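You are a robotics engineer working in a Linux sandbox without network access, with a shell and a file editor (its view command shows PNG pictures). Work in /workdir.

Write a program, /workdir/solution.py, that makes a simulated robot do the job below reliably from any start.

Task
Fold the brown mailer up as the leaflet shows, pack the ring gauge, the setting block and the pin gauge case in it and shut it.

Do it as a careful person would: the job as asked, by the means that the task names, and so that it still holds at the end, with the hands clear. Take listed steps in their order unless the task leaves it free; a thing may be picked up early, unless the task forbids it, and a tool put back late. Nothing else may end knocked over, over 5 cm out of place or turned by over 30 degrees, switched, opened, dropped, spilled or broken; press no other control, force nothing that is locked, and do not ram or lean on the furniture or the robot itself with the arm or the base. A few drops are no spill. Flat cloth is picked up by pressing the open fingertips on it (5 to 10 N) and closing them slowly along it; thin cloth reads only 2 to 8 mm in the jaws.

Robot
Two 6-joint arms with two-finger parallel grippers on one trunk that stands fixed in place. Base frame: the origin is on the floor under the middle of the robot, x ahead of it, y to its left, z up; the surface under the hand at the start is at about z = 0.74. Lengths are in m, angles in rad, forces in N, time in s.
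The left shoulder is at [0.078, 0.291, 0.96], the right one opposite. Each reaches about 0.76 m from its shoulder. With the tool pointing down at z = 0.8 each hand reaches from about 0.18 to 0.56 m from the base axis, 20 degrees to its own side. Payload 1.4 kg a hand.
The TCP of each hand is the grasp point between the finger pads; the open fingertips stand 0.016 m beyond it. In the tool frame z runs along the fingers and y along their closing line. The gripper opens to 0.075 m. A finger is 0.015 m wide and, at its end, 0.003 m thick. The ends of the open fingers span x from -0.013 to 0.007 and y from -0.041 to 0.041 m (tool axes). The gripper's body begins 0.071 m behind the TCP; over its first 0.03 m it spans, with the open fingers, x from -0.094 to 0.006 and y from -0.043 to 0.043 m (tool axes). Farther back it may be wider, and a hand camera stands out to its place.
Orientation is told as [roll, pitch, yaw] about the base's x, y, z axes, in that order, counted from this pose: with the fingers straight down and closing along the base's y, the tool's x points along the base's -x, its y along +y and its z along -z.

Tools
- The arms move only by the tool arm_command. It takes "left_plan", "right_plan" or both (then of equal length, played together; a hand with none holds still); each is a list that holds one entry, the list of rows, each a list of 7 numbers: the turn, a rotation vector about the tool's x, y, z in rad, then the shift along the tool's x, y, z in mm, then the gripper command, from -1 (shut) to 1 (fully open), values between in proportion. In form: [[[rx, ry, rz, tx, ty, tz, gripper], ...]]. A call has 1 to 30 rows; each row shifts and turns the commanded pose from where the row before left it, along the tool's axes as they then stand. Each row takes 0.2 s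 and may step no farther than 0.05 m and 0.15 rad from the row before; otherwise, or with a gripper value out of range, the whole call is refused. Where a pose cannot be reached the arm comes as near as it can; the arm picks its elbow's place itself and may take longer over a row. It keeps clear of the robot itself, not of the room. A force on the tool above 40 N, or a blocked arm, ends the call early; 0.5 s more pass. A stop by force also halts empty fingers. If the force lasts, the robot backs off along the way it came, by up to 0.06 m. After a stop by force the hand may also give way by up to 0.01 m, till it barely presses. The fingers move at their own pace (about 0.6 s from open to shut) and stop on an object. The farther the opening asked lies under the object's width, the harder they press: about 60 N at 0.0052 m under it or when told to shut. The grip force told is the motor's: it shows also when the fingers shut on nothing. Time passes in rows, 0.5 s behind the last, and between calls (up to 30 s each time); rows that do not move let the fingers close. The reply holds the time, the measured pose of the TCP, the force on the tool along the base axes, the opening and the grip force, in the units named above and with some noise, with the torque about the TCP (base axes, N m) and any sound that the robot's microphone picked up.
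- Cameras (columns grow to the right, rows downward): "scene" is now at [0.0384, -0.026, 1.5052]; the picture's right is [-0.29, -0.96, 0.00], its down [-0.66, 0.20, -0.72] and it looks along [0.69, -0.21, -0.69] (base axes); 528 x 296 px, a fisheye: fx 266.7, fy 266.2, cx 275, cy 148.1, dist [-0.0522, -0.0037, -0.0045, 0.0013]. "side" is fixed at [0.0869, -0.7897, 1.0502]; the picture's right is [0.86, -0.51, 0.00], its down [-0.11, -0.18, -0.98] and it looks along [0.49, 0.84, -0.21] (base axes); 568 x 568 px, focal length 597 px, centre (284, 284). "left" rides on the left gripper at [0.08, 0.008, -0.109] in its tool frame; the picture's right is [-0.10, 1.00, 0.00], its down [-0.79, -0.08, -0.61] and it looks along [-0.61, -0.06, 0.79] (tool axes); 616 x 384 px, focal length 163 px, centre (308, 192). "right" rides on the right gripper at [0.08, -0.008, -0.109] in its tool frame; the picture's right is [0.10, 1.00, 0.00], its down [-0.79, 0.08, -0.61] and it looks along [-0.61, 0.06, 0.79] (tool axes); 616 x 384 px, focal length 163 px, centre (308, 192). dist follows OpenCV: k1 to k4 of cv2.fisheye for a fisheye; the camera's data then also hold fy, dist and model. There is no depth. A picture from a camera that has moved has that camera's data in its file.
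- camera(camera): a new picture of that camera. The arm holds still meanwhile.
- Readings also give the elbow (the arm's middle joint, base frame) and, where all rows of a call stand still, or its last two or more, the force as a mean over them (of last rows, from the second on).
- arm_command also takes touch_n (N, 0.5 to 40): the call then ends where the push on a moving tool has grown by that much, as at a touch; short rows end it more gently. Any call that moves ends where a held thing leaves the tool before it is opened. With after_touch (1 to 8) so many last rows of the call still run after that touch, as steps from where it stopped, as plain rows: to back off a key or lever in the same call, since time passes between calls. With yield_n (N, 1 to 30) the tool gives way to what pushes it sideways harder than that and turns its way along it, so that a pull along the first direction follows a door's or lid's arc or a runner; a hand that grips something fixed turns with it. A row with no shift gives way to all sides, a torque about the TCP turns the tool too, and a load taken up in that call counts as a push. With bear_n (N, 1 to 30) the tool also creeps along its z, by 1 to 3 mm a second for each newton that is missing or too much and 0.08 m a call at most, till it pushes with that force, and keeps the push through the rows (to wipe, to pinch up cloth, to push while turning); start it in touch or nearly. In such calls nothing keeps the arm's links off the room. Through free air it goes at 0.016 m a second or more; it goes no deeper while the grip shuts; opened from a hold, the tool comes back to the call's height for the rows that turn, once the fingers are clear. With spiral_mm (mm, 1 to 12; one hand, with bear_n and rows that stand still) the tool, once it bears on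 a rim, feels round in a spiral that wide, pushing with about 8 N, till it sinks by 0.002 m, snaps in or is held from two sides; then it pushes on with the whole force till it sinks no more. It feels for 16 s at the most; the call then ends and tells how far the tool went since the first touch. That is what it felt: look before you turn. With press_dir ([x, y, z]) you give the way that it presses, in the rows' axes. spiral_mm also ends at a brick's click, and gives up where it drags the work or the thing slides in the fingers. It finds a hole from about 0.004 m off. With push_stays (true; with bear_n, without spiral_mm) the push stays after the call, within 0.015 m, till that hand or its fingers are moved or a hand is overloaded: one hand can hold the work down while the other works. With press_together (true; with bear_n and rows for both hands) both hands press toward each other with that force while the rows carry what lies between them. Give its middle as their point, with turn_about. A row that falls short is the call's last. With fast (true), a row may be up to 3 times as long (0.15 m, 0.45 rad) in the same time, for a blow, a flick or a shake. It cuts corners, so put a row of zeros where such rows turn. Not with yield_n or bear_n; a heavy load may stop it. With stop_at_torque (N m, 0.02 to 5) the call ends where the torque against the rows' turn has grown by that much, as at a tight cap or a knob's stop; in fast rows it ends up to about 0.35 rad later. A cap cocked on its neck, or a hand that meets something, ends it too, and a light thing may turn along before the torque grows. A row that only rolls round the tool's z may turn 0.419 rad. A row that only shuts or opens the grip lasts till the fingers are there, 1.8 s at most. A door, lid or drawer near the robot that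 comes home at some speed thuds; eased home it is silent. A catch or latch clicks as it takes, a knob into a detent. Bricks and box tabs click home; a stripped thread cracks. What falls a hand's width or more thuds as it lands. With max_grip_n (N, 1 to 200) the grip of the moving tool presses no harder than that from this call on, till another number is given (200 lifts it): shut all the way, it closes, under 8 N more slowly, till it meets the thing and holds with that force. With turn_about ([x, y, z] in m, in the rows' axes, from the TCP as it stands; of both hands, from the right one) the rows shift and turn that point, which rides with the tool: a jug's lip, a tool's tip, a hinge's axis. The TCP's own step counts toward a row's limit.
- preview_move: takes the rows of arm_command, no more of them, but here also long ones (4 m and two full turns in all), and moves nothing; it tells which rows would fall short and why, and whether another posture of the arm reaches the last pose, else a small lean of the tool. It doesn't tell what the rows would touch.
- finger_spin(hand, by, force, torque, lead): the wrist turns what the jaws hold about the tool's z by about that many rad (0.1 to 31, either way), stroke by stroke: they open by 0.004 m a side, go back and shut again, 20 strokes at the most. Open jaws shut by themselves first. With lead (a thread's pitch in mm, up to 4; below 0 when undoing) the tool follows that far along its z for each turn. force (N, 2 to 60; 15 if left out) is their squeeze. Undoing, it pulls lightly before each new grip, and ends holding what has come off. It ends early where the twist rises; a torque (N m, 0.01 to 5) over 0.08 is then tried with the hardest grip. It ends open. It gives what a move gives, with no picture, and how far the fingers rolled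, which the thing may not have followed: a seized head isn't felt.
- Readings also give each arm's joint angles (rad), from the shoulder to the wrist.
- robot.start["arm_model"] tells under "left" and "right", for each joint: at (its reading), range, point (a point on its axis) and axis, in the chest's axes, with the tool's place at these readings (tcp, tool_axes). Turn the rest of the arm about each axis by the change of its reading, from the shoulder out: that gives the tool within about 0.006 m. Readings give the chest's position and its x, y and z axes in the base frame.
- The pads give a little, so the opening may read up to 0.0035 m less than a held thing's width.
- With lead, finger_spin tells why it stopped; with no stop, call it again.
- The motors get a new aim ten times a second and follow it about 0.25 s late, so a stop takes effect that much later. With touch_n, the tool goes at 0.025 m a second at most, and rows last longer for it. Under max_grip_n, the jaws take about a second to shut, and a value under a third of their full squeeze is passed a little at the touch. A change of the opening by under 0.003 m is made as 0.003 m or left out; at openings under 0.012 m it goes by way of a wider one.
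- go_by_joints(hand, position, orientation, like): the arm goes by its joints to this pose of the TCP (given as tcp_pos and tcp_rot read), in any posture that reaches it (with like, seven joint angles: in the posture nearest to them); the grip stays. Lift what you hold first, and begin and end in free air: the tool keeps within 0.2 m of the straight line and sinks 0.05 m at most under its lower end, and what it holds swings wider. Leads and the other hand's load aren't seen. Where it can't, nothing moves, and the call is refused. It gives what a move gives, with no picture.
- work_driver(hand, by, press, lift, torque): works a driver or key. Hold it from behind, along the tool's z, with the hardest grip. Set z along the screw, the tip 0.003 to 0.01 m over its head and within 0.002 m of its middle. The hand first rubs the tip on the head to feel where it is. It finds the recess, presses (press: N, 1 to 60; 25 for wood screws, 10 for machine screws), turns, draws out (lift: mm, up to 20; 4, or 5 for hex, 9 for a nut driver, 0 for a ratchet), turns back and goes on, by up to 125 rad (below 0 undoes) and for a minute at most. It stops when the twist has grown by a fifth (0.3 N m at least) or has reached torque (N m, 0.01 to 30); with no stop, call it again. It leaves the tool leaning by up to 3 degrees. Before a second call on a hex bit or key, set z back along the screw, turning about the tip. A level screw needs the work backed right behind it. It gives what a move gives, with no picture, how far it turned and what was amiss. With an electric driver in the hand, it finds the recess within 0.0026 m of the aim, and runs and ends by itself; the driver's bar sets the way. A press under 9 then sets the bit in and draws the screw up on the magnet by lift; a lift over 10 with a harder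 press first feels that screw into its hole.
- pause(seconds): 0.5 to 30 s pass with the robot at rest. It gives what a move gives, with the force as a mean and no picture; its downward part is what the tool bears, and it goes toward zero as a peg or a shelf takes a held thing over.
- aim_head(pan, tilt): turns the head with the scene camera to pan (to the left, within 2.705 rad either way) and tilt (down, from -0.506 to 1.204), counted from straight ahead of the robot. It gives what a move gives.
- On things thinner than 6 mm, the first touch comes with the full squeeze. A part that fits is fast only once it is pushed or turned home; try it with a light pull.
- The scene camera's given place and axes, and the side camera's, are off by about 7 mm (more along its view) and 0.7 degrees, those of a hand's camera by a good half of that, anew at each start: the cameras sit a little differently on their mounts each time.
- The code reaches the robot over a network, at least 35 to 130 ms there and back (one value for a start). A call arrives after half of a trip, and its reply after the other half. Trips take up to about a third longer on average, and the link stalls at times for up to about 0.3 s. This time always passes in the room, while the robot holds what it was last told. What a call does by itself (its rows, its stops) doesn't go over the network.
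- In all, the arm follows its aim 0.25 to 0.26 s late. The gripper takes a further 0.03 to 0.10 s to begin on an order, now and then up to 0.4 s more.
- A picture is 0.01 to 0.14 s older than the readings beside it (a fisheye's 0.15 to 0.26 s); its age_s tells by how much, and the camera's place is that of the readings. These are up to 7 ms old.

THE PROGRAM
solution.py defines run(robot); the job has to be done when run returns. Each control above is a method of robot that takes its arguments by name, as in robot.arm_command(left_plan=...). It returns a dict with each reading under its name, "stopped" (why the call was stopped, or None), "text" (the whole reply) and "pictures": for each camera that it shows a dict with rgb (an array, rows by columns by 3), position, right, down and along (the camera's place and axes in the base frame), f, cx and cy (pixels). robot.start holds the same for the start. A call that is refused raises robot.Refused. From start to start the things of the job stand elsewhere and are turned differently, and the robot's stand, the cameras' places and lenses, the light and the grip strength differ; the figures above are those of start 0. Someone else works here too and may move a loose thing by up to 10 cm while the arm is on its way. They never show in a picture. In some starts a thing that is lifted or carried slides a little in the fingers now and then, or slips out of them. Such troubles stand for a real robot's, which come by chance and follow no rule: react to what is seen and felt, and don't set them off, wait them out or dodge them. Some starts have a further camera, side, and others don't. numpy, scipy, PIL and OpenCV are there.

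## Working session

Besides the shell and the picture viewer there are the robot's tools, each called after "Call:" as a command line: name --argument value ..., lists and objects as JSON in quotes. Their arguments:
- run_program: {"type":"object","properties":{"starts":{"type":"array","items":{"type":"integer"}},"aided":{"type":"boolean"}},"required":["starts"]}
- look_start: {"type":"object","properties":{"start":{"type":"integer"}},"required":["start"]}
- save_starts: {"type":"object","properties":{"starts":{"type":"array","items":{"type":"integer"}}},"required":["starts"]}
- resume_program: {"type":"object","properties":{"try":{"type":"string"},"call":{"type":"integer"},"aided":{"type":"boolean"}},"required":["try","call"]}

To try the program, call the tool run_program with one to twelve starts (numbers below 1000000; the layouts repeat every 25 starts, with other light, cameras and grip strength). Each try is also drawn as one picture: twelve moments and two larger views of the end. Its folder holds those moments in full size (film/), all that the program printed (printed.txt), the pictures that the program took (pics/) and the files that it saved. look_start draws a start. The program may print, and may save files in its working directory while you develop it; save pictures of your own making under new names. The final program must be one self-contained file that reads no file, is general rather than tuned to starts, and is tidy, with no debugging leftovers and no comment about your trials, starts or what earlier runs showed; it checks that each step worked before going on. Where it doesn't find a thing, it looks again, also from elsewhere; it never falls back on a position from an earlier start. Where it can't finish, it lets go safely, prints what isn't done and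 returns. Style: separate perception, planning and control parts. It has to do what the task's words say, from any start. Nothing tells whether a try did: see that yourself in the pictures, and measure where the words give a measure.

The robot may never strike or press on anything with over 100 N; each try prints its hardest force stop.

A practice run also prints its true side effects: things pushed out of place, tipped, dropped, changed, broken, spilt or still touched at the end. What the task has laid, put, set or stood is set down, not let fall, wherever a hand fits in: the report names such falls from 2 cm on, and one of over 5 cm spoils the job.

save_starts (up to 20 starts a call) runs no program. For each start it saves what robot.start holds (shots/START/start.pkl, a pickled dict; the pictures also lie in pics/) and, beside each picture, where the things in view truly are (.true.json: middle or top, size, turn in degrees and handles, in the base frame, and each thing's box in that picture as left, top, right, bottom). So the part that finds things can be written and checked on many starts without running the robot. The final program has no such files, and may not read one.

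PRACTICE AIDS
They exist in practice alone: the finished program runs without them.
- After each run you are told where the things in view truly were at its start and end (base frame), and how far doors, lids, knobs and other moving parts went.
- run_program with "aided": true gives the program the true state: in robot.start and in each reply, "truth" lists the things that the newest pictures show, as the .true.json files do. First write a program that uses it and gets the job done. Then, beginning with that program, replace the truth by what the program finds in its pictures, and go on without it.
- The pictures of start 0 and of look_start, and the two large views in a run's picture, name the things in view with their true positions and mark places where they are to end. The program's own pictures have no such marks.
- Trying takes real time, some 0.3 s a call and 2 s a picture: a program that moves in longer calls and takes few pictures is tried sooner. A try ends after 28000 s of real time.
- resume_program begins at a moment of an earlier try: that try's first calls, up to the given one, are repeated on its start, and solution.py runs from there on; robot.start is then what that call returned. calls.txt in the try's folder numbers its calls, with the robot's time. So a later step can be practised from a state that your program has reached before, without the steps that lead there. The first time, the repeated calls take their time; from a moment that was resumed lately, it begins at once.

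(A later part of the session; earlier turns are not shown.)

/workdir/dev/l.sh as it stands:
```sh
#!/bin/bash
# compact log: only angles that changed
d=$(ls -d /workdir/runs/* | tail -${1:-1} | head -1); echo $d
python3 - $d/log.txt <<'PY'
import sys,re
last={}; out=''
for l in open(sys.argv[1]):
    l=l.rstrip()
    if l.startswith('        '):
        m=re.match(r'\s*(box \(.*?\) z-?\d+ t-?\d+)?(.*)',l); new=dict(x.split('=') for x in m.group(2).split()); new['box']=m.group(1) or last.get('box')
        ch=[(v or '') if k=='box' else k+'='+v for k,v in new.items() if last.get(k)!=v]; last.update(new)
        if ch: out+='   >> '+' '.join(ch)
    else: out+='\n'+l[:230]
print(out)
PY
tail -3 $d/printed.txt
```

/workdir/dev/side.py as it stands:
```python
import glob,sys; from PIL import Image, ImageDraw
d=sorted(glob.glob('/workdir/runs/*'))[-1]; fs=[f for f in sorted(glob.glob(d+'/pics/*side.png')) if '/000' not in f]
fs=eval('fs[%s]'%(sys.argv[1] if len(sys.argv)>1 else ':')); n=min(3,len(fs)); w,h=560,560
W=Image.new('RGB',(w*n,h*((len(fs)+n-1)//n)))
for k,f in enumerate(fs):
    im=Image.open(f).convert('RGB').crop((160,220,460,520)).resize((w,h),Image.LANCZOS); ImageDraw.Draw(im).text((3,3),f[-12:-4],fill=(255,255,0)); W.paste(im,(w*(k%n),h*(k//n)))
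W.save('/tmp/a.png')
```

Call:
resume_program --try "055_start2" --call 165 --aided true

```text
start 2: the program ran to its end; ended at 416 s after 19 calls; force stops 0; side effects: mailer right front ear is still touched; mailer right back ear is still touched; mailer left inner is still touched; picture: runs/060_start2/film.png
truly, at the start (base frame, m): brown mailer middle [0.389, 0.031, 0.741], turned -88.0 degrees; ring gauge middle [0.727, 0.368, 0.748], turned -105.0 degrees; brown mailer inside top [0.393, 0.031, 0.743], turned -88.0 degrees; setting block middle [0.535, 0.274, 0.748], turned 149.0 degrees; pin gauge case middle [0.511, -0.377, 0.748], turned -105.0 degrees; brown mailer right front ear middle [0.297, -0.1, 0.741], turned to -0.0 degrees (shut 90.0, open 0.0); brown mailer front wall middle [0.292, 0.027, 0.741], turned to 0.0 degrees (shut 90.0, open 0.0); brown mailer right outer wall middle [0.394, -0.109, 0.741], turned to -0.0 degrees (shut 90.0, open 0.0); brown mailer right wall top middle [0.396, -0.149, 0.741], turned to 0.0 degrees (shut 90.0, open 0.0); brown mailer right inner wall middle [0.397, -0.188, 0.741], turned to 0.0 degrees (shut 90.0, open 0.0); brown mailer right back ear middle [0.491, -0.093, 0.741], turned to 0.0 degrees (shut 90.0, open 0.0); brown mailer left front ear middle [0.288, 0.155, 0.741], turned to -0.0 degrees (shut 90.0, open 0.0); brown mailer back wall middle [0.488, 0.034, 0.741], turned to -0.0 degrees (shut 90.0, open 0.0); brown mailer left inner wall middle [0.382, 0.25, 0.741], turned to 0.0 degrees (shut 90.0, open 0.0); brown mailer left outer wall middle [0.385, 0.171, 0.741], turned to 0.0 degrees (shut 90.0, open 0.0); brown mailer left wall top middle [0.383, 0.211, 0.741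], turned to 0.0 degrees (shut 90.0, open 0.0)
truly, at the end (base frame, m): brown mailer middle [0.376, 0.004, 0.742], turned -94.0 degrees; ring gauge middle [0.727, 0.368, 0.748], turned -105.0 degrees; brown mailer inside top [0.38, 0.003, 0.743], turned -94.0 degrees; setting block middle [0.535, 0.274, 0.748], turned 149.0 degrees; pin gauge case middle [0.511, -0.377, 0.748], turned -105.0 degrees; brown mailer left outer wall middle [0.382, 0.107, 0.778], turned to 89.2 degrees (shut 90.0, open 0.0); brown mailer left inner wall middle [0.381, 0.092, 0.784], turned to 107.9 degrees (shut 90.0, open 0.0); brown mailer right front ear middle [0.336, -0.093, 0.776], turned to 92.4 degrees (shut 90.0, open 0.0); brown mailer left front ear middle [0.349, 0.106, 0.776], turned to 89.6 degrees (shut 90.0, open 0.0); brown mailer left wall top middle [0.382, 0.105, 0.817], turned to 55.7 degrees (shut 90.0, open 0.0); brown mailer right outer wall middle [0.367, -0.136, 0.742], turned to 0.2 degrees (shut 90.0, open 0.0); brown mailer right back ear middle [0.405, -0.097, 0.778], turned to 92.8 degrees (shut 90.0, open 0.0); brown mailer right wall top middle [0.364, -0.176, 0.742], turned to 0.8 degrees (shut 90.0, open 0.0); brown mailer front wall middle [0.315, 0.007, 0.778], turned to 91.0 degrees (shut 90.0, open 0.0); brown mailer back wall middle [0.439, 0.0, 0.778], turned to 86.9 degrees (shut 90.0, open 0.0); brown mailer right inner wall middle [0.362, -0.215, 0.743], turned to 0.3 degrees (shut 90.0, open 0.0)
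truly, parts that move: brown mailer right front ear turns from 90 (shut) to 0 (open) degrees: -0 at the start, -0 to 92.5 on the way, 92.4 at the end; brown mailer front wall turns from 90 (shut) to 0 (open) degrees: 0 at the start, 0 to 92.2 on the way, 91 at the end; brown mailer right outer wall turns from 90 (shut) to 0 (open) degrees: -0 at the start, -0 to 0.3 on the way, 0.2 at the end; brown mailer right wall top turns from 90 (shut) to 0 (open) degrees: 0 at the start, 0 to 0.8 on the way, 0.8 at the end; brown mailer right inner wall turns from 90 (shut) to 0 (open) degrees: 0 at the start, 0 to 0.3 on the way, 0.3 at the end; brown mailer right back ear turns from 90 (shut) to 0 (open) degrees: 0 at the start, 0 to 92.9 on the way, 92.8 at the end; brown mailer left front ear turns from 90 (shut) to 0 (open) degrees: -0 at the start, -0 to 101.3 on the way, 89.6 at the end; brown mailer back wall turns from 90 (shut) to 0 (open) degrees: -0 at the start, -0 to 87.1 on the way, 86.9 at the end
```

```bash
cd /workdir/dev; ./l.sh; python3 side.py
```

```text
/workdir/runs/060_start2
   >> F=91 B=87 Lfe=90 Lbe=90 Lo=90 Lt=46 Li=126 Rfe=92 Rbe=92 Rt=1 box (374 4 -3) z0 t0
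restored /workdir/runs/055_start2/states.pkl 165
#166 397s press | l (12 96 26) err(0 0 0) F(-1 0 0) w14.6
   !! #166 ['stopped in row 4 (left hand): the held thing left the tool; the commanded pose is now the measured one']   >> Lt=50 Li=123 box (374 5 -3) z1 t0
#167 399s press | l (20 100 26) err(-5 -3 0) F(1 -2 1) w14.8   >> Lt=53 Li=122 Rbe=93 box (375 4 -4) z1 t0
#168 401s press | l (20 100 17) err(1 -4 2) F(0 -1 2) w14.5   >> Lt=52 box (376 4 -4) z1 t0
#169 402s press | l (20 100 16) err(-1 -3 0) F(0 1 13) w14.5   >> Lt=55 Li=120 box (375 4 -4) z1 t0
#170 404s press | l (20 100 15) err(-2 -3 -2) F(-1 -1 20) w14.3   >> Lt=65 Li=111
#171 405s press | l (20 100 15) err(-5 -1 -4) F(-2 -2 25) w14.3   >> Lt=69 Li=107
#172 406s press | l (20 100 14) err(-7 0 -8) F(-1 -2 29) w14.3   >> Lt=70 Li=106
#173 407s press | l (20 100 14) err(-8 0 -8) F(0 -1 32) w14.3   >> Li=105
#174 pic side
#175 pic left
#176 410s press | l (20 100 14) err(-8 1 -8) F(-3 1 33) w12.8   >> Li=107
#177 pic left
#178 411s press | l (20 100 14) err(-8 2 -8) F(-2 0 30) w8.7   >> Li=110 box (375 3 -4) z0 t0
#179 pic left
#180 413s press | l (20 100 14) err(-3 -6 -2) F(-2 -1 25) w21.4   >> Li=109 box (375 3 -4) z1 t0
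#181 415s press | l (20 100 24) err(-2 -3 -1) F(0 -1 -3) w21.8   >> Lt=60 Li=112 box (376 4 -4) z1 t0
#182 416s press | l (20 100 24) err(-2 -3 -1) F(0 -1 -2) w39.9   >> Lo=89 Lt=56 Li=108
#183 pic side
#184 pic left
```

```bash
cd /workdir; ls; ls dev src; cat src/a_kin.py
```

```text
dev
pics
runs
shots
solution.py
src
start0
dev:
b.sh
calfit.py
cam.py
ctl0.py
ctl1.py
dry.py
exp1.py
exp10.py
exp11.py
exp12.py
exp13.py
exp14.py
exp15.py
exp16.py
exp17.py
exp2.py
exp3.py
exp4.py
exp5.py
exp6.py
exp7.py
exp8.py
exp9.py
exp_cal.py
exp_ear.py
exp_flap.py
exp_walls.py
fit_005_start2.pkl
fit_005_start3.pkl
flatfit.py
geo.py
handview.py
hooks.py
kin.py
l.sh
last.sh
layouts.py
lib2.py
mean.npy
opt.py
probe.py
probe_an.py
s_.py
sheet.py
side.py
srch.py
stiff.py
stiff2.py

src:
a_kin.py
d_control.py
"""Folds the brown mailer, packs the three gauges into it and shuts it.

Lengths are in mm and angles in degrees unless a name says otherwise. The "table frame" is the base frame
lowered to the table top. The "box frame" lies under the middle of the mailer's base, x toward the lid.
"""
import re
from collections import namedtuple

import cv2
import numpy as np
from scipy.ndimage import map_coordinates
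from scipy.optimize import least_squares
from scipy.spatial.transform import Rotation

TABLE_Z = 0.74
SIDE = {'left': 1, 'right': -1}
OTHER = {'left': 'right', 'right': 'left'}


class Trouble(Exception):
    """A step did not work."""


# ----------------------------------------------------------------------------------------------------------------
# Geometry of the robot
# ----------------------------------------------------------------------------------------------------------------

def vec(*values):
    return np.array(values, float)


def turn(axis, degrees):
    """Rotation matrix about a coordinate axis (0, 1 or 2)."""
    c, s = np.cos(np.radians(degrees)), np.sin(np.radians(degrees))
    i, j = (axis + 1) % 3, (axis + 2) % 3
    matrix = np.eye(3)
    matrix[i, i], matrix[i, j], matrix[j, i], matrix[j, j] = c, -s, s, c
    return matrix


def sin(degrees):
    return np.sin(np.radians(degrees))


def cos(degrees):
    return np.cos(np.radians(degrees))


def atan2(y, x):
    return np.degrees(np.arctan2(y, x))


def to_table(point_m):
    return (np.array(point_m, float) - [0, 0, TABLE_Z]) * 1000


class Frame(namedtuple('Frame', 'p R')):
    """A position with its axes."""

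    def point(self, local):
        return np.asarray(local) @ self.R.T + self.p

    def local(self, point):
        return (np.asarray(point) - self.p) @ self.R

    def then(self, inner):
        return Frame(self.point(inner.p), self.R @ inner.R)

    def inverse(self):
        return Frame(-self.p @ self.R, self.R.T)


def flat_frame(x, y, yaw):
    return Frame(vec(x, y, 0), turn(2, yaw))


TOOL_DOWN = np.diag([-1.0, 1.0, -1.0])
FINGERTIP = vec(0, 0, 16)
SHOULDER_LINK, UPPER_ARM, FOREARM, WRIST_LINK, FOREARM_BEND = 20.0, 264.0, 252.24, 74.0, 13.76
WRIST_TO_TCP = vec(44, 0, 166.3)
JOINT_LOW = vec(-148, -88, 2, -88, 2, -118)
JOINT_HIGH = vec(173, 118, 175, 88, 178, 118)


def shoulder(hand):
    return vec(60, 300 * SIDE[hand], 220)


def forward(hand, q):
    """The TCP's frame for six joint angles."""
    s, pitch, fore = SIDE[hand], q[1] + q[2] + q[3], q[1] + q[2] - FOREARM_BEND
    swing = turn(2, -s * q[0])
    out = SHOULDER_LINK + UPPER_ARM * sin(q[1]) + FOREARM * sin(fore) + WRIST_LINK * sin(pitch)
    up = UPPER_ARM * cos(q[1]) + FOREARM * cos(fore) + WRIST_LINK * cos(pitch)
    axes = swing @ turn(1, pitch) @ turn(0, -s * (q[4] - 90)) @ turn(2, -s * q[5])
    return Frame(shoulder(hand) + swing @ [out, 0, up] + axes @ WRIST_TO_TCP, axes)


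def inverse(hand, tcp):
    """The joint angles for a TCP frame, and how far they are from the nearest limit (negative: out of reach)."""
    s, wrist = SIDE[hand], tcp.p - tcp.R @ WRIST_TO_TCP - shoulder(hand)
    swing = atan2(wrist[1], wrist[0])
    axes = turn(2, -swing) @ tcp.R
    pitch = atan2(axes[0, 2], axes[2, 2]) % 360
    out = np.hypot(wrist[0], wrist[1]) - SHOULDER_LINK - WRIST_LINK * sin(pitch)
    up = wrist[2] - WRIST_LINK * cos(pitch)
    reach = np.hypot(out, up)
    elbow = np.degrees(np.arccos(np.clip((reach ** 2 - UPPER_ARM ** 2 - FOREARM ** 2) / (2 * UPPER_ARM * FOREARM), -1, 1)))
    lift = atan2(out, up) - atan2(FOREARM * sin(elbow), UPPER_ARM + FOREARM * cos(elbow))
    bend = np.degrees(np.arcsin(np.clip(-axes[1, 2], -1, 1)))
    q = vec(-s * swing, lift, elbow + FOREARM_BEND, pitch - lift - elbow - FOREARM_BEND, 90 - s * bend,
            -s * atan2(axes[1, 0], axes[1, 1]))
    return q, min((q - JOINT_LOW).min(), (JOINT_HIGH - q).min(), (UPPER_ARM + FOREARM - reach) / 2)


def read_tcp(reply, hand):
    axes = Rotation.from_euler('xyz', reply[hand + '_tcp_rot']).as_matrix() @ TOOL_DOWN
    return Frame(to_table(reply[hand + '_tcp_pos']), axes)


def attitude(hand, camera=180, out=0, back=0):
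    """Tool axes. camera: where the hand's camera stands (180 toward the robot, 90 toward the hand's own side);
    out and back: how far the hand leans to its own side and toward the robot."""
    s = SIDE[hand]
    return turn(0, -s * out) @ turn(1, -back) @ turn(2, s * (camera - 180)) @ TOOL_DOWN
```

```bash
cd /workdir; cat src/d_control.py; cat dev/hooks.py; cat dev/lib2.py; cat dev/b.sh dev/l.sh
```

```text
# ----------------------------------------------------------------------------------------------------------------
# Control
# ----------------------------------------------------------------------------------------------------------------

JOINT_FRICTION = vec(0.3, 0.95, 0.75, 0.75, 0.6, 0.45)      # degrees that a joint trails its command
JOINT_STIFFNESS = vec(76, 76, 76, 11, 11.5, 10)             # N m per rad
OPEN = 75.0

# A waypoint: the point between the fingertips, the tool's axes, the opening and the force to press with.
Way = namedtuple('Way', 'tip R width force', defaults=(0.0, (0, 0, 0)))


def blend(a, b, part):
    spin = Rotation.from_matrix(a.R.T @ b.R).as_rotvec()
    return Way(a.tip + (b.tip - a.tip) * part, a.R @ Rotation.from_rotvec(spin * part).as_matrix(),
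               a.width + (b.width - a.width) * part, a.force + (b.force - a.force) * part)


def way_in(frame, way):
    """A waypoint given in a frame, told in that frame's parent."""
    return Way(frame.point(way.tip), frame.R @ way.R, float(way.width), frame.R @ np.array(way.force, float))


class Arm:
    """Turns the true poses wanted of one hand into rows for its soft, slightly misread joints."""

    def __init__(self, hand, reply):
        self.hand = hand
        self.offsets = np.zeros(6)
        self.contact = FINGERTIP
        self.restart(reply, 1000 * reply[hand + '_width'])

    def true_tcp(self, reply):
        return forward(self.hand, inverse(self.hand, read_tcp(reply, self.hand))[0] + self.offsets)

    def restart(self, reply, width):
        tcp = self.true_tcp(reply)
        self.command = read_tcp(reply, self.hand)
        self.aim = Way(tcp.point(FINGERTIP), tcp.R, width, np.zeros(3))
        self.lead = np.zeros(6)

    def joints(self, way):
        return inverse(self.hand, Frame(way.tip - way.R @ FINGERTIP, way.R))

    def give(self, q, force):
        """How far the joints give under a force at the point of contact."""
        if not force.any():
            return np.zeros(6)
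        tip = forward(self.hand, q).point(self.contact)
        levers = [(forward(self.hand, q + 0.01 * e).point(self.contact) - tip) / np.radians(0.01) for e in np.eye(6)]
        return np.degrees(np.array(levers) @ force / 1000 / JOINT_STIFFNESS)

    def row(self, way):
        q = self.joints(way)[0]
        self.lead = np.clip(self.lead + 2 * (q - self.joints(self.aim)[0]), -JOINT_FRICTION, JOINT_FRICTION)
        command = forward(self.hand, q - self.offsets + self.lead + self.give(q, way.force))
        step = self.command.inverse().then(command)
        self.command, self.aim = command, way
        grip = np.clip(2 * way.width / OPEN - 1, -1, 1)
        return [float(v) for v in (*Rotation.from_matrix(step.R).as_rotvec(), *step.p, grip)]


class Hands:
    """Moves both hands along waypoints given in the box frame."""

    def __init__(self, robot):
        self.robot = robot
        self.reply = robot.start
        self.arms = {hand: Arm(hand, self.reply) for hand in SIDE}
        self.frame = flat_frame(0, 0, 0)
        self.carrying = False

    def aim(self, hand):
        return way_in(self.frame.inverse(), self.arms[hand].aim)

    def tip(self, hand):
        return self.frame.local(self.arms[hand].true_tcp(self.reply).point(FINGERTIP))

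    def force(self, hand):
        return np.array(self.reply[hand + '_wrist_force']) @ self.frame.R

    def width(self, hand):
        return 1000 * self.reply[hand + '_width']

    def sample(self, goals, step):
        """Splits a list of goals, each with a waypoint for every moving hand, into steps of one row."""
        last = {hand: self.arms[hand].aim for hand in goals[0]}
        path = []
        for goal in goals:
            count = 1
            for hand in goal:
                a, b = last[hand], goal[hand]
                spin = np.degrees(Rotation.from_matrix(a.R.T @ b.R).magnitude())
                count = max(count, np.linalg.norm(b.tip - a.tip) / step, spin / min(6, 2 + step / 4),
                            np.linalg.norm(b.force - a.force) / 3, abs(b.width - a.width) / step / 2)
            count = int(np.ceil(count - 1e-6))
            path += [{hand: blend(last[hand], goal[hand], (i + 1) / count) for hand in goal} for i in range(count)]
            last = goal
        return path

    def move(self, step=30, options=None, **ways):
        """Passes the waypoints of one or both hands together, at most step mm a row."""
        goals = [{hand: way_in(self.frame, way[min(k, len(way) - 1)]) for hand, way in ways.items()}
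                 for k in range(max(map(len, ways.values())))]
        path = self.sample(goals, step)
        while path:
            done = self.play(path[:30], options or {})
            path = path[done:] and self.sample(path[done:], step)

    def play(self, path, options):
        """Makes one call and tells how many of its rows are done."""
        plans = {hand + '_plan': [[self.arms[hand].row(point[hand]) for point in path]] for hand in path[0]}
        self.reply = self.robot.arm_command(**plans, **options)
        stopped = self.reply['stopped'] or ('out of reach' if 'out of reach' in self.reply['text'] else '')
        if not stopped:
            return len(path)
        for hand in path[0]:
            self.arms[hand].restart(self.reply, self.arms[hand].aim.width)
        row = re.search(r'row (\d+)', stopped)
        if row and 'left the tool' in stopped and not self.carrying:
            return max(int(row.group(1)) - 1, 1)
        raise Trouble('a move fell short: ' + stopped)
# ---- development hooks (never part of the final program) ----
import pickle, glob, os, sys
LOG=sys.stdout if os.environ.get('DRY') else open('log.txt','w')
def say(*a): print(*a,file=LOG,flush=True)
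SHORT={'front wall':'F','back wall':'B','lid':'Lid','tuck flap':'T'}
for _s in ['left','right']:
    for _n,_k in [('front ear','fe'),('back ear','be'),('outer wall','o'),('wall top','t'),('inner wall','i'),('lid wing','w')]: SHORT[_s+' '+_n]=_s[0].upper()+_k
def things(tr): return tr['things'] if isinstance(tr,dict) else tr
def ints(v): return '('+' '.join('%.0f'%(x+0.0) for x in np.round(v)+0.0)+')'
class Dev(Hands):
    quiet=False; guard=0
    def __init__(s,robot):
        super().__init__(robot); s.log=[]; s.states=[]; s.n=0; s.ang={}; s.box=None; s.st=None; s.tag=''; s.extra={}; s.items={}
        s.see(s.reply); s.resumed=False
        if s.reply['time']>0:
            q=s.q(); best=None
            for f in sorted(glob.glob('/workdir/runs/*/states.pkl'))[::-1]:
                for st in pickle.load(open(f,'rb')):
                    if 'arms' in st and abs(st['time']-s.reply['time'])<0.06 and np.abs(st['q']-q).max()<0.01: best=st
                if best: break
            if best:
                for h,(o,c,a,l) in best['arms'].items(): A=s.arms[h]; A.offsets,A.command,A.aim,A.lead=o,Frame(*c),Way(*a),l
                s.frame=Frame(*best['frame']); s.ang={**best['ang'],**s.ang}; s.extra=best['extra']; s.n=best['n']; s.resumed=True; say('restored',f,s.n)
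            else: say('NOT restored')
    def q(s): return np.r_[s.reply['left_joint angles'],s.reply['right_joint angles']]
    def see(s,r):
        tr=r.get('truth')
        if not tr: return
        T={t['name']:t for t in things(tr)}; s.T=T
        for n,k in SHORT.items():
            if 'brown mailer '+n in T: s.ang[k]=T['brown mailer '+n]['now']
        seen={k for n,k in SHORT.items() if 'brown mailer '+n in T}
        s.items.update({n:T[n] for n in ('ring gauge','setting block','pin gauge case') if n in T})
        m=T.get('brown mailer'); out=''
        if m:
            s.box=(m['centre'][0]*1000,m['centre'][1]*1000,(m['yaw']+180)%180-90); out='box %s z%.0f t%.0f '%(ints(s.box),m['centre'][2]*1000-741,m['tilt'])
        out+=' '.join('%s=%.0f'%(k,v) for k,v in s.ang.items() if abs(v)>0.6 and k in seen)
        if out!=s.st and not s.quiet: say('       ',out); s.st=out
    def keep(s):
        s.states.append(dict(ft={h:np.r_[s.reply[h+'_wrist_force'],s.reply[h+'_ft_torque']] for h in SIDE},tcp={h:tuple(read_tcp(s.reply,h)) for h in SIDE},tag=s.tag,time=s.reply['time'],q=s.q(),n=s.n,frame=tuple(s.frame),ang=dict(s.ang),extra=pickle.loads(pickle.dumps(s.extra)),arms={h:(A.offsets.copy(),tuple(A.command),tuple(A.aim),A.lead) for h,A in s.arms.items()}))
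    def play(s,path,options):
        try: done=super().play(path,options)
        finally:
            s.n+=1; r=s.reply
            if not s.quiet: say('#%d %.0fs %s'%(s.n,r['time'],s.tag),*['| %s %s err%s F%s w%.1f'%(h[0],ints(s.aim(h).tip),ints(s.tip(h)-s.aim(h).tip),ints(s.force(h)),s.width(h)) for h in path[0]])
            odd=[l for l in r['text'].split('\n') if not l.startswith(('time','left_','right_','chest','head pan','left joints','right joints','truth'))]
            if odd or r['stopped']: say('   !! #%d'%s.n,[o[:110] for o in odd])
            s.see(r); s.keep()
        if s.guard and s.box and np.hypot(s.box[0]-s.frame.p[0],s.box[1]-s.frame.p[1])>s.guard: s.guard=0; raise Trouble('box moved')
        return done
    def snap(s,*cams):
        for cam in cams:
            r=s.robot.camera(camera=cam); s.n+=1; say('#%d pic'%s.n,cam); s.see(r)
            s.log.append(dict(kind='pic',n=s.n,cam=cam,pic=r['pictures'][cam],truth=r.get('truth'),ang=dict(s.ang),box=s.box,tag=s.tag,frame=tuple(s.frame),offsets={h:A.offsets.copy() for h,A in s.arms.items()},reply={k:v for k,v in s.reply.items() if k!='pictures'}))
    def wait(s,t): s.reply=s.robot.pause(seconds=t); s.n+=1; s.see(s.reply); s.keep()
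    def head(s,pan,tilt):
        s.reply=s.robot.aim_head(pan=pan,tilt=tilt); s.n+=1; s.keep()
    def reframe(s):
        if s.box: s.frame=flat_frame(*s.box)
    def expect(s,**k): pass
    def draw(s): pass
    def save(s): pickle.dump(s.log,open('log.pkl','wb')); pickle.dump(s.states,open('states.pkl','wb'))
OFF2={'left':vec(0.4,1.0,-1.6,1.9,2.3,-0.9),'right':vec(1.,-0.5,1.1,-2.1,1.7,0.7)}
def run(robot):
    c=(Dry if os.environ.get('DRY') else Dev)(robot)
    if not c.resumed:
        for h,A in c.arms.items(): A.offsets=OFF2[h]; A.restart(c.reply,75)
    try: experiment(c)
    except Trouble as e: say('TROUBLE',e); c.snap('left','right','side')
    finally: c.save()
def W(h,x,y,z,cam=180,out=0,back=0,w=0,F=(0,0,0)):
    s=SIDE[h]; return Way(vec(x,s*y,z),attitude(h,cam,out,back),w,vec(F[0],s*F[1],F[2]))
def drag(c,goal,x=0,y=130,out=10):
    c.tag='drag'
    c.move(**{h:[W(h,x,y,60,160,out),W(h,x,y,8,160,out)] for h in SIDE})
    way={h:W(h,x,y,3,160,out,F=(0,0,-4)) for h in SIDE}
    c.move(10,**{h:[way[h]] for h in SIDE})
    t0={h:c.tip(h) for h in SIDE}; old=c.frame; c.frame=goal; c.move(6,**{h:[way[h]] for h in SIDE})
    for k in range(3):
        miss={h:(t0[h]-c.tip(h))*[1,1,0] for h in SIDE}
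        if max(np.linalg.norm(m) for m in miss.values())<3: break
        way={h:way[h]._replace(tip=way[h].tip+miss[h]) for h in SIDE}; c.move(4,**{h:[way[h]] for h in SIDE})
    c.move(10,**{h:[W(h,x,y,3,160,out,F=(0,0,-4)),W(h,x,y,8,160,out),W(h,x,y,50,160,out)] for h in SIDE})
    c.reframe()
def arcx(h,hinge,u,y,th,r,cam,out,back,Ft=0,Fr=0,w=0,dz=0):
    n=vec(-u*sin(th),0,cos(th)); e=vec(u*cos(th),0,sin(th)); p=vec(hinge,y,1.4+dz)+r*e-np.interp(th,[0,60,120,180],[1.4,4,3,1.4])*n
    return W(h,*p,cam,out,back,w,n*Ft-e*Fr)
def I(t,*tab): return np.interp(t,tab[0::2],tab[1::2])
def low(way):
    R=way.R; return way._replace(tip=way.tip+[0,0,7*abs(R[2,0])+(way.width/2+3)*abs(R[2,1])])
def hold(c,h,x,y,cam,out,back=0,N=12,via=[],Fc=(0,0),w=0,z=45):
    c.move(**{h:via+[W(h,x,y,z,cam,out,back,w),low(W(h,x,y,8,cam,out,back,w))]})
    c.move(10,**{h:[low(W(h,x,y,3,cam,out,back,w,F=(0,0,-N))),low(W(h,x,y,3,cam,out,back,w,F=(*Fc,-N)))]})
def unhold(c,h,up=(0,0,50)):
    a=c.aim(h); c.move(15,**{h:[a._replace(force=vec(0,0,0)),a._replace(force=vec(0,0,0),tip=a.tip+[0,0,8]),a._replace(force=vec(0,0,0),tip=a.tip+up)]})
def lift_edge(c,K,x,hy,L,back,name,top=55,Fr=8,lean=7,w=70,gap=8,Ft=2.5,Fz=6,follow=0.3,cam=180):
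    def P(th,r=L,Fz=0,Fr=0,Ft=0,dz=0):
        ln=lean+follow*th; e=vec(0,cos(th),sin(th)); n=vec(0,-sin(th),cos(th))
        p=vec(x,hy,dz+7*abs(sin(back)))+r*e+vec(0,-cos(ln),sin(ln))*w/2
        return W(K,*p,cam,ln,back,w,n*Ft-e*Fr-vec(0,0,Fz))
    c.move(**{K:[P(0,L+gap,dz=60),P(0,L+gap,dz=8)]})
    c.move(5,**{K:[P(0,L+gap),P(0,L+gap,Fz*0.7)]+[P(0,L+gap*(1-k),Fz*(0.7+0.3*k),Fr*k) for k in np.linspace(0,1,9)[1:]]+[P(0,L,Fz,Fr)]*2}); c.draw()
    t0=0
    for t1 in (30,top):
        c.expect(**{name:t1}); c.move(8,**{K:([P(0,L,Fz/2,Fr),P(0,L,0,Fr)] if t0==0 else [])+[P(t,L,0,I(t,20,Fr,50,Fr*0.7),I(t,0,0,14,Ft)) for t in np.arange(t0+5,t1+1,5)]}); t0=t1
        if (c.tip(K)-c.aim(K).tip)[1]*SIDE[K]<-22: say('   SLIP'); a=c.aim(K); c.move(**{K:[a._replace(tip=a.tip+[0,0,30],force=vec(0,0,0))]}); return False
    c.draw(); c.expect(**{name:0.56*(top-14)})
    c.move(8,**{K:[P(top*0.7,L,0,Fr*0.5,1),P(top*0.45,L,0,1,0),P(top*0.45,L+10),P(top*0.45,L+10,dz=15),P(top*0.45,L+10,dz=50)]})
    return True
def follow(c,h,ways,step=8,most=22,gain=0.8):
    bias=np.zeros(3)
    for way in ways:
        c.move(step,**{h:[way._replace(tip=way.tip+bias)]})
        miss=way.tip-c.tip(h); bias=bias+gain*miss; bias*=min(1,most/max(np.linalg.norm(bias),1e-6))
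    say('    follow miss',ints(miss),'bias',ints(bias))
#!/bin/bash
cd /workdir; cat src/[a-e]_*.py dev/hooks.py dev/lib2.py dev/$1 > solution.py
#!/bin/bash
# compact log: only angles that changed
d=$(ls -d /workdir/runs/* | tail -${1:-1} | head -1); echo $d
python3 - $d/log.txt <<'PY'
import sys,re
last={}; out=''
for l in open(sys.argv[1]):
    l=l.rstrip()
    if l.startswith('        '):
        m=re.match(r'\s*(box \(.*?\) z-?\d+ t-?\d+)?(.*)',l); new=dict(x.split('=') for x in m.group(2).split()); new['box']=m.group(1) or last.get('box')
        ch=[(v or '') if k=='box' else k+'='+v for k,v in new.items() if last.get(k)!=v]; last.update(new)
        if ch: out+='   >> '+' '.join(ch)
    else: out+='\n'+l[:230]
print(out)
PY
tail -3 $d/printed.txt
```

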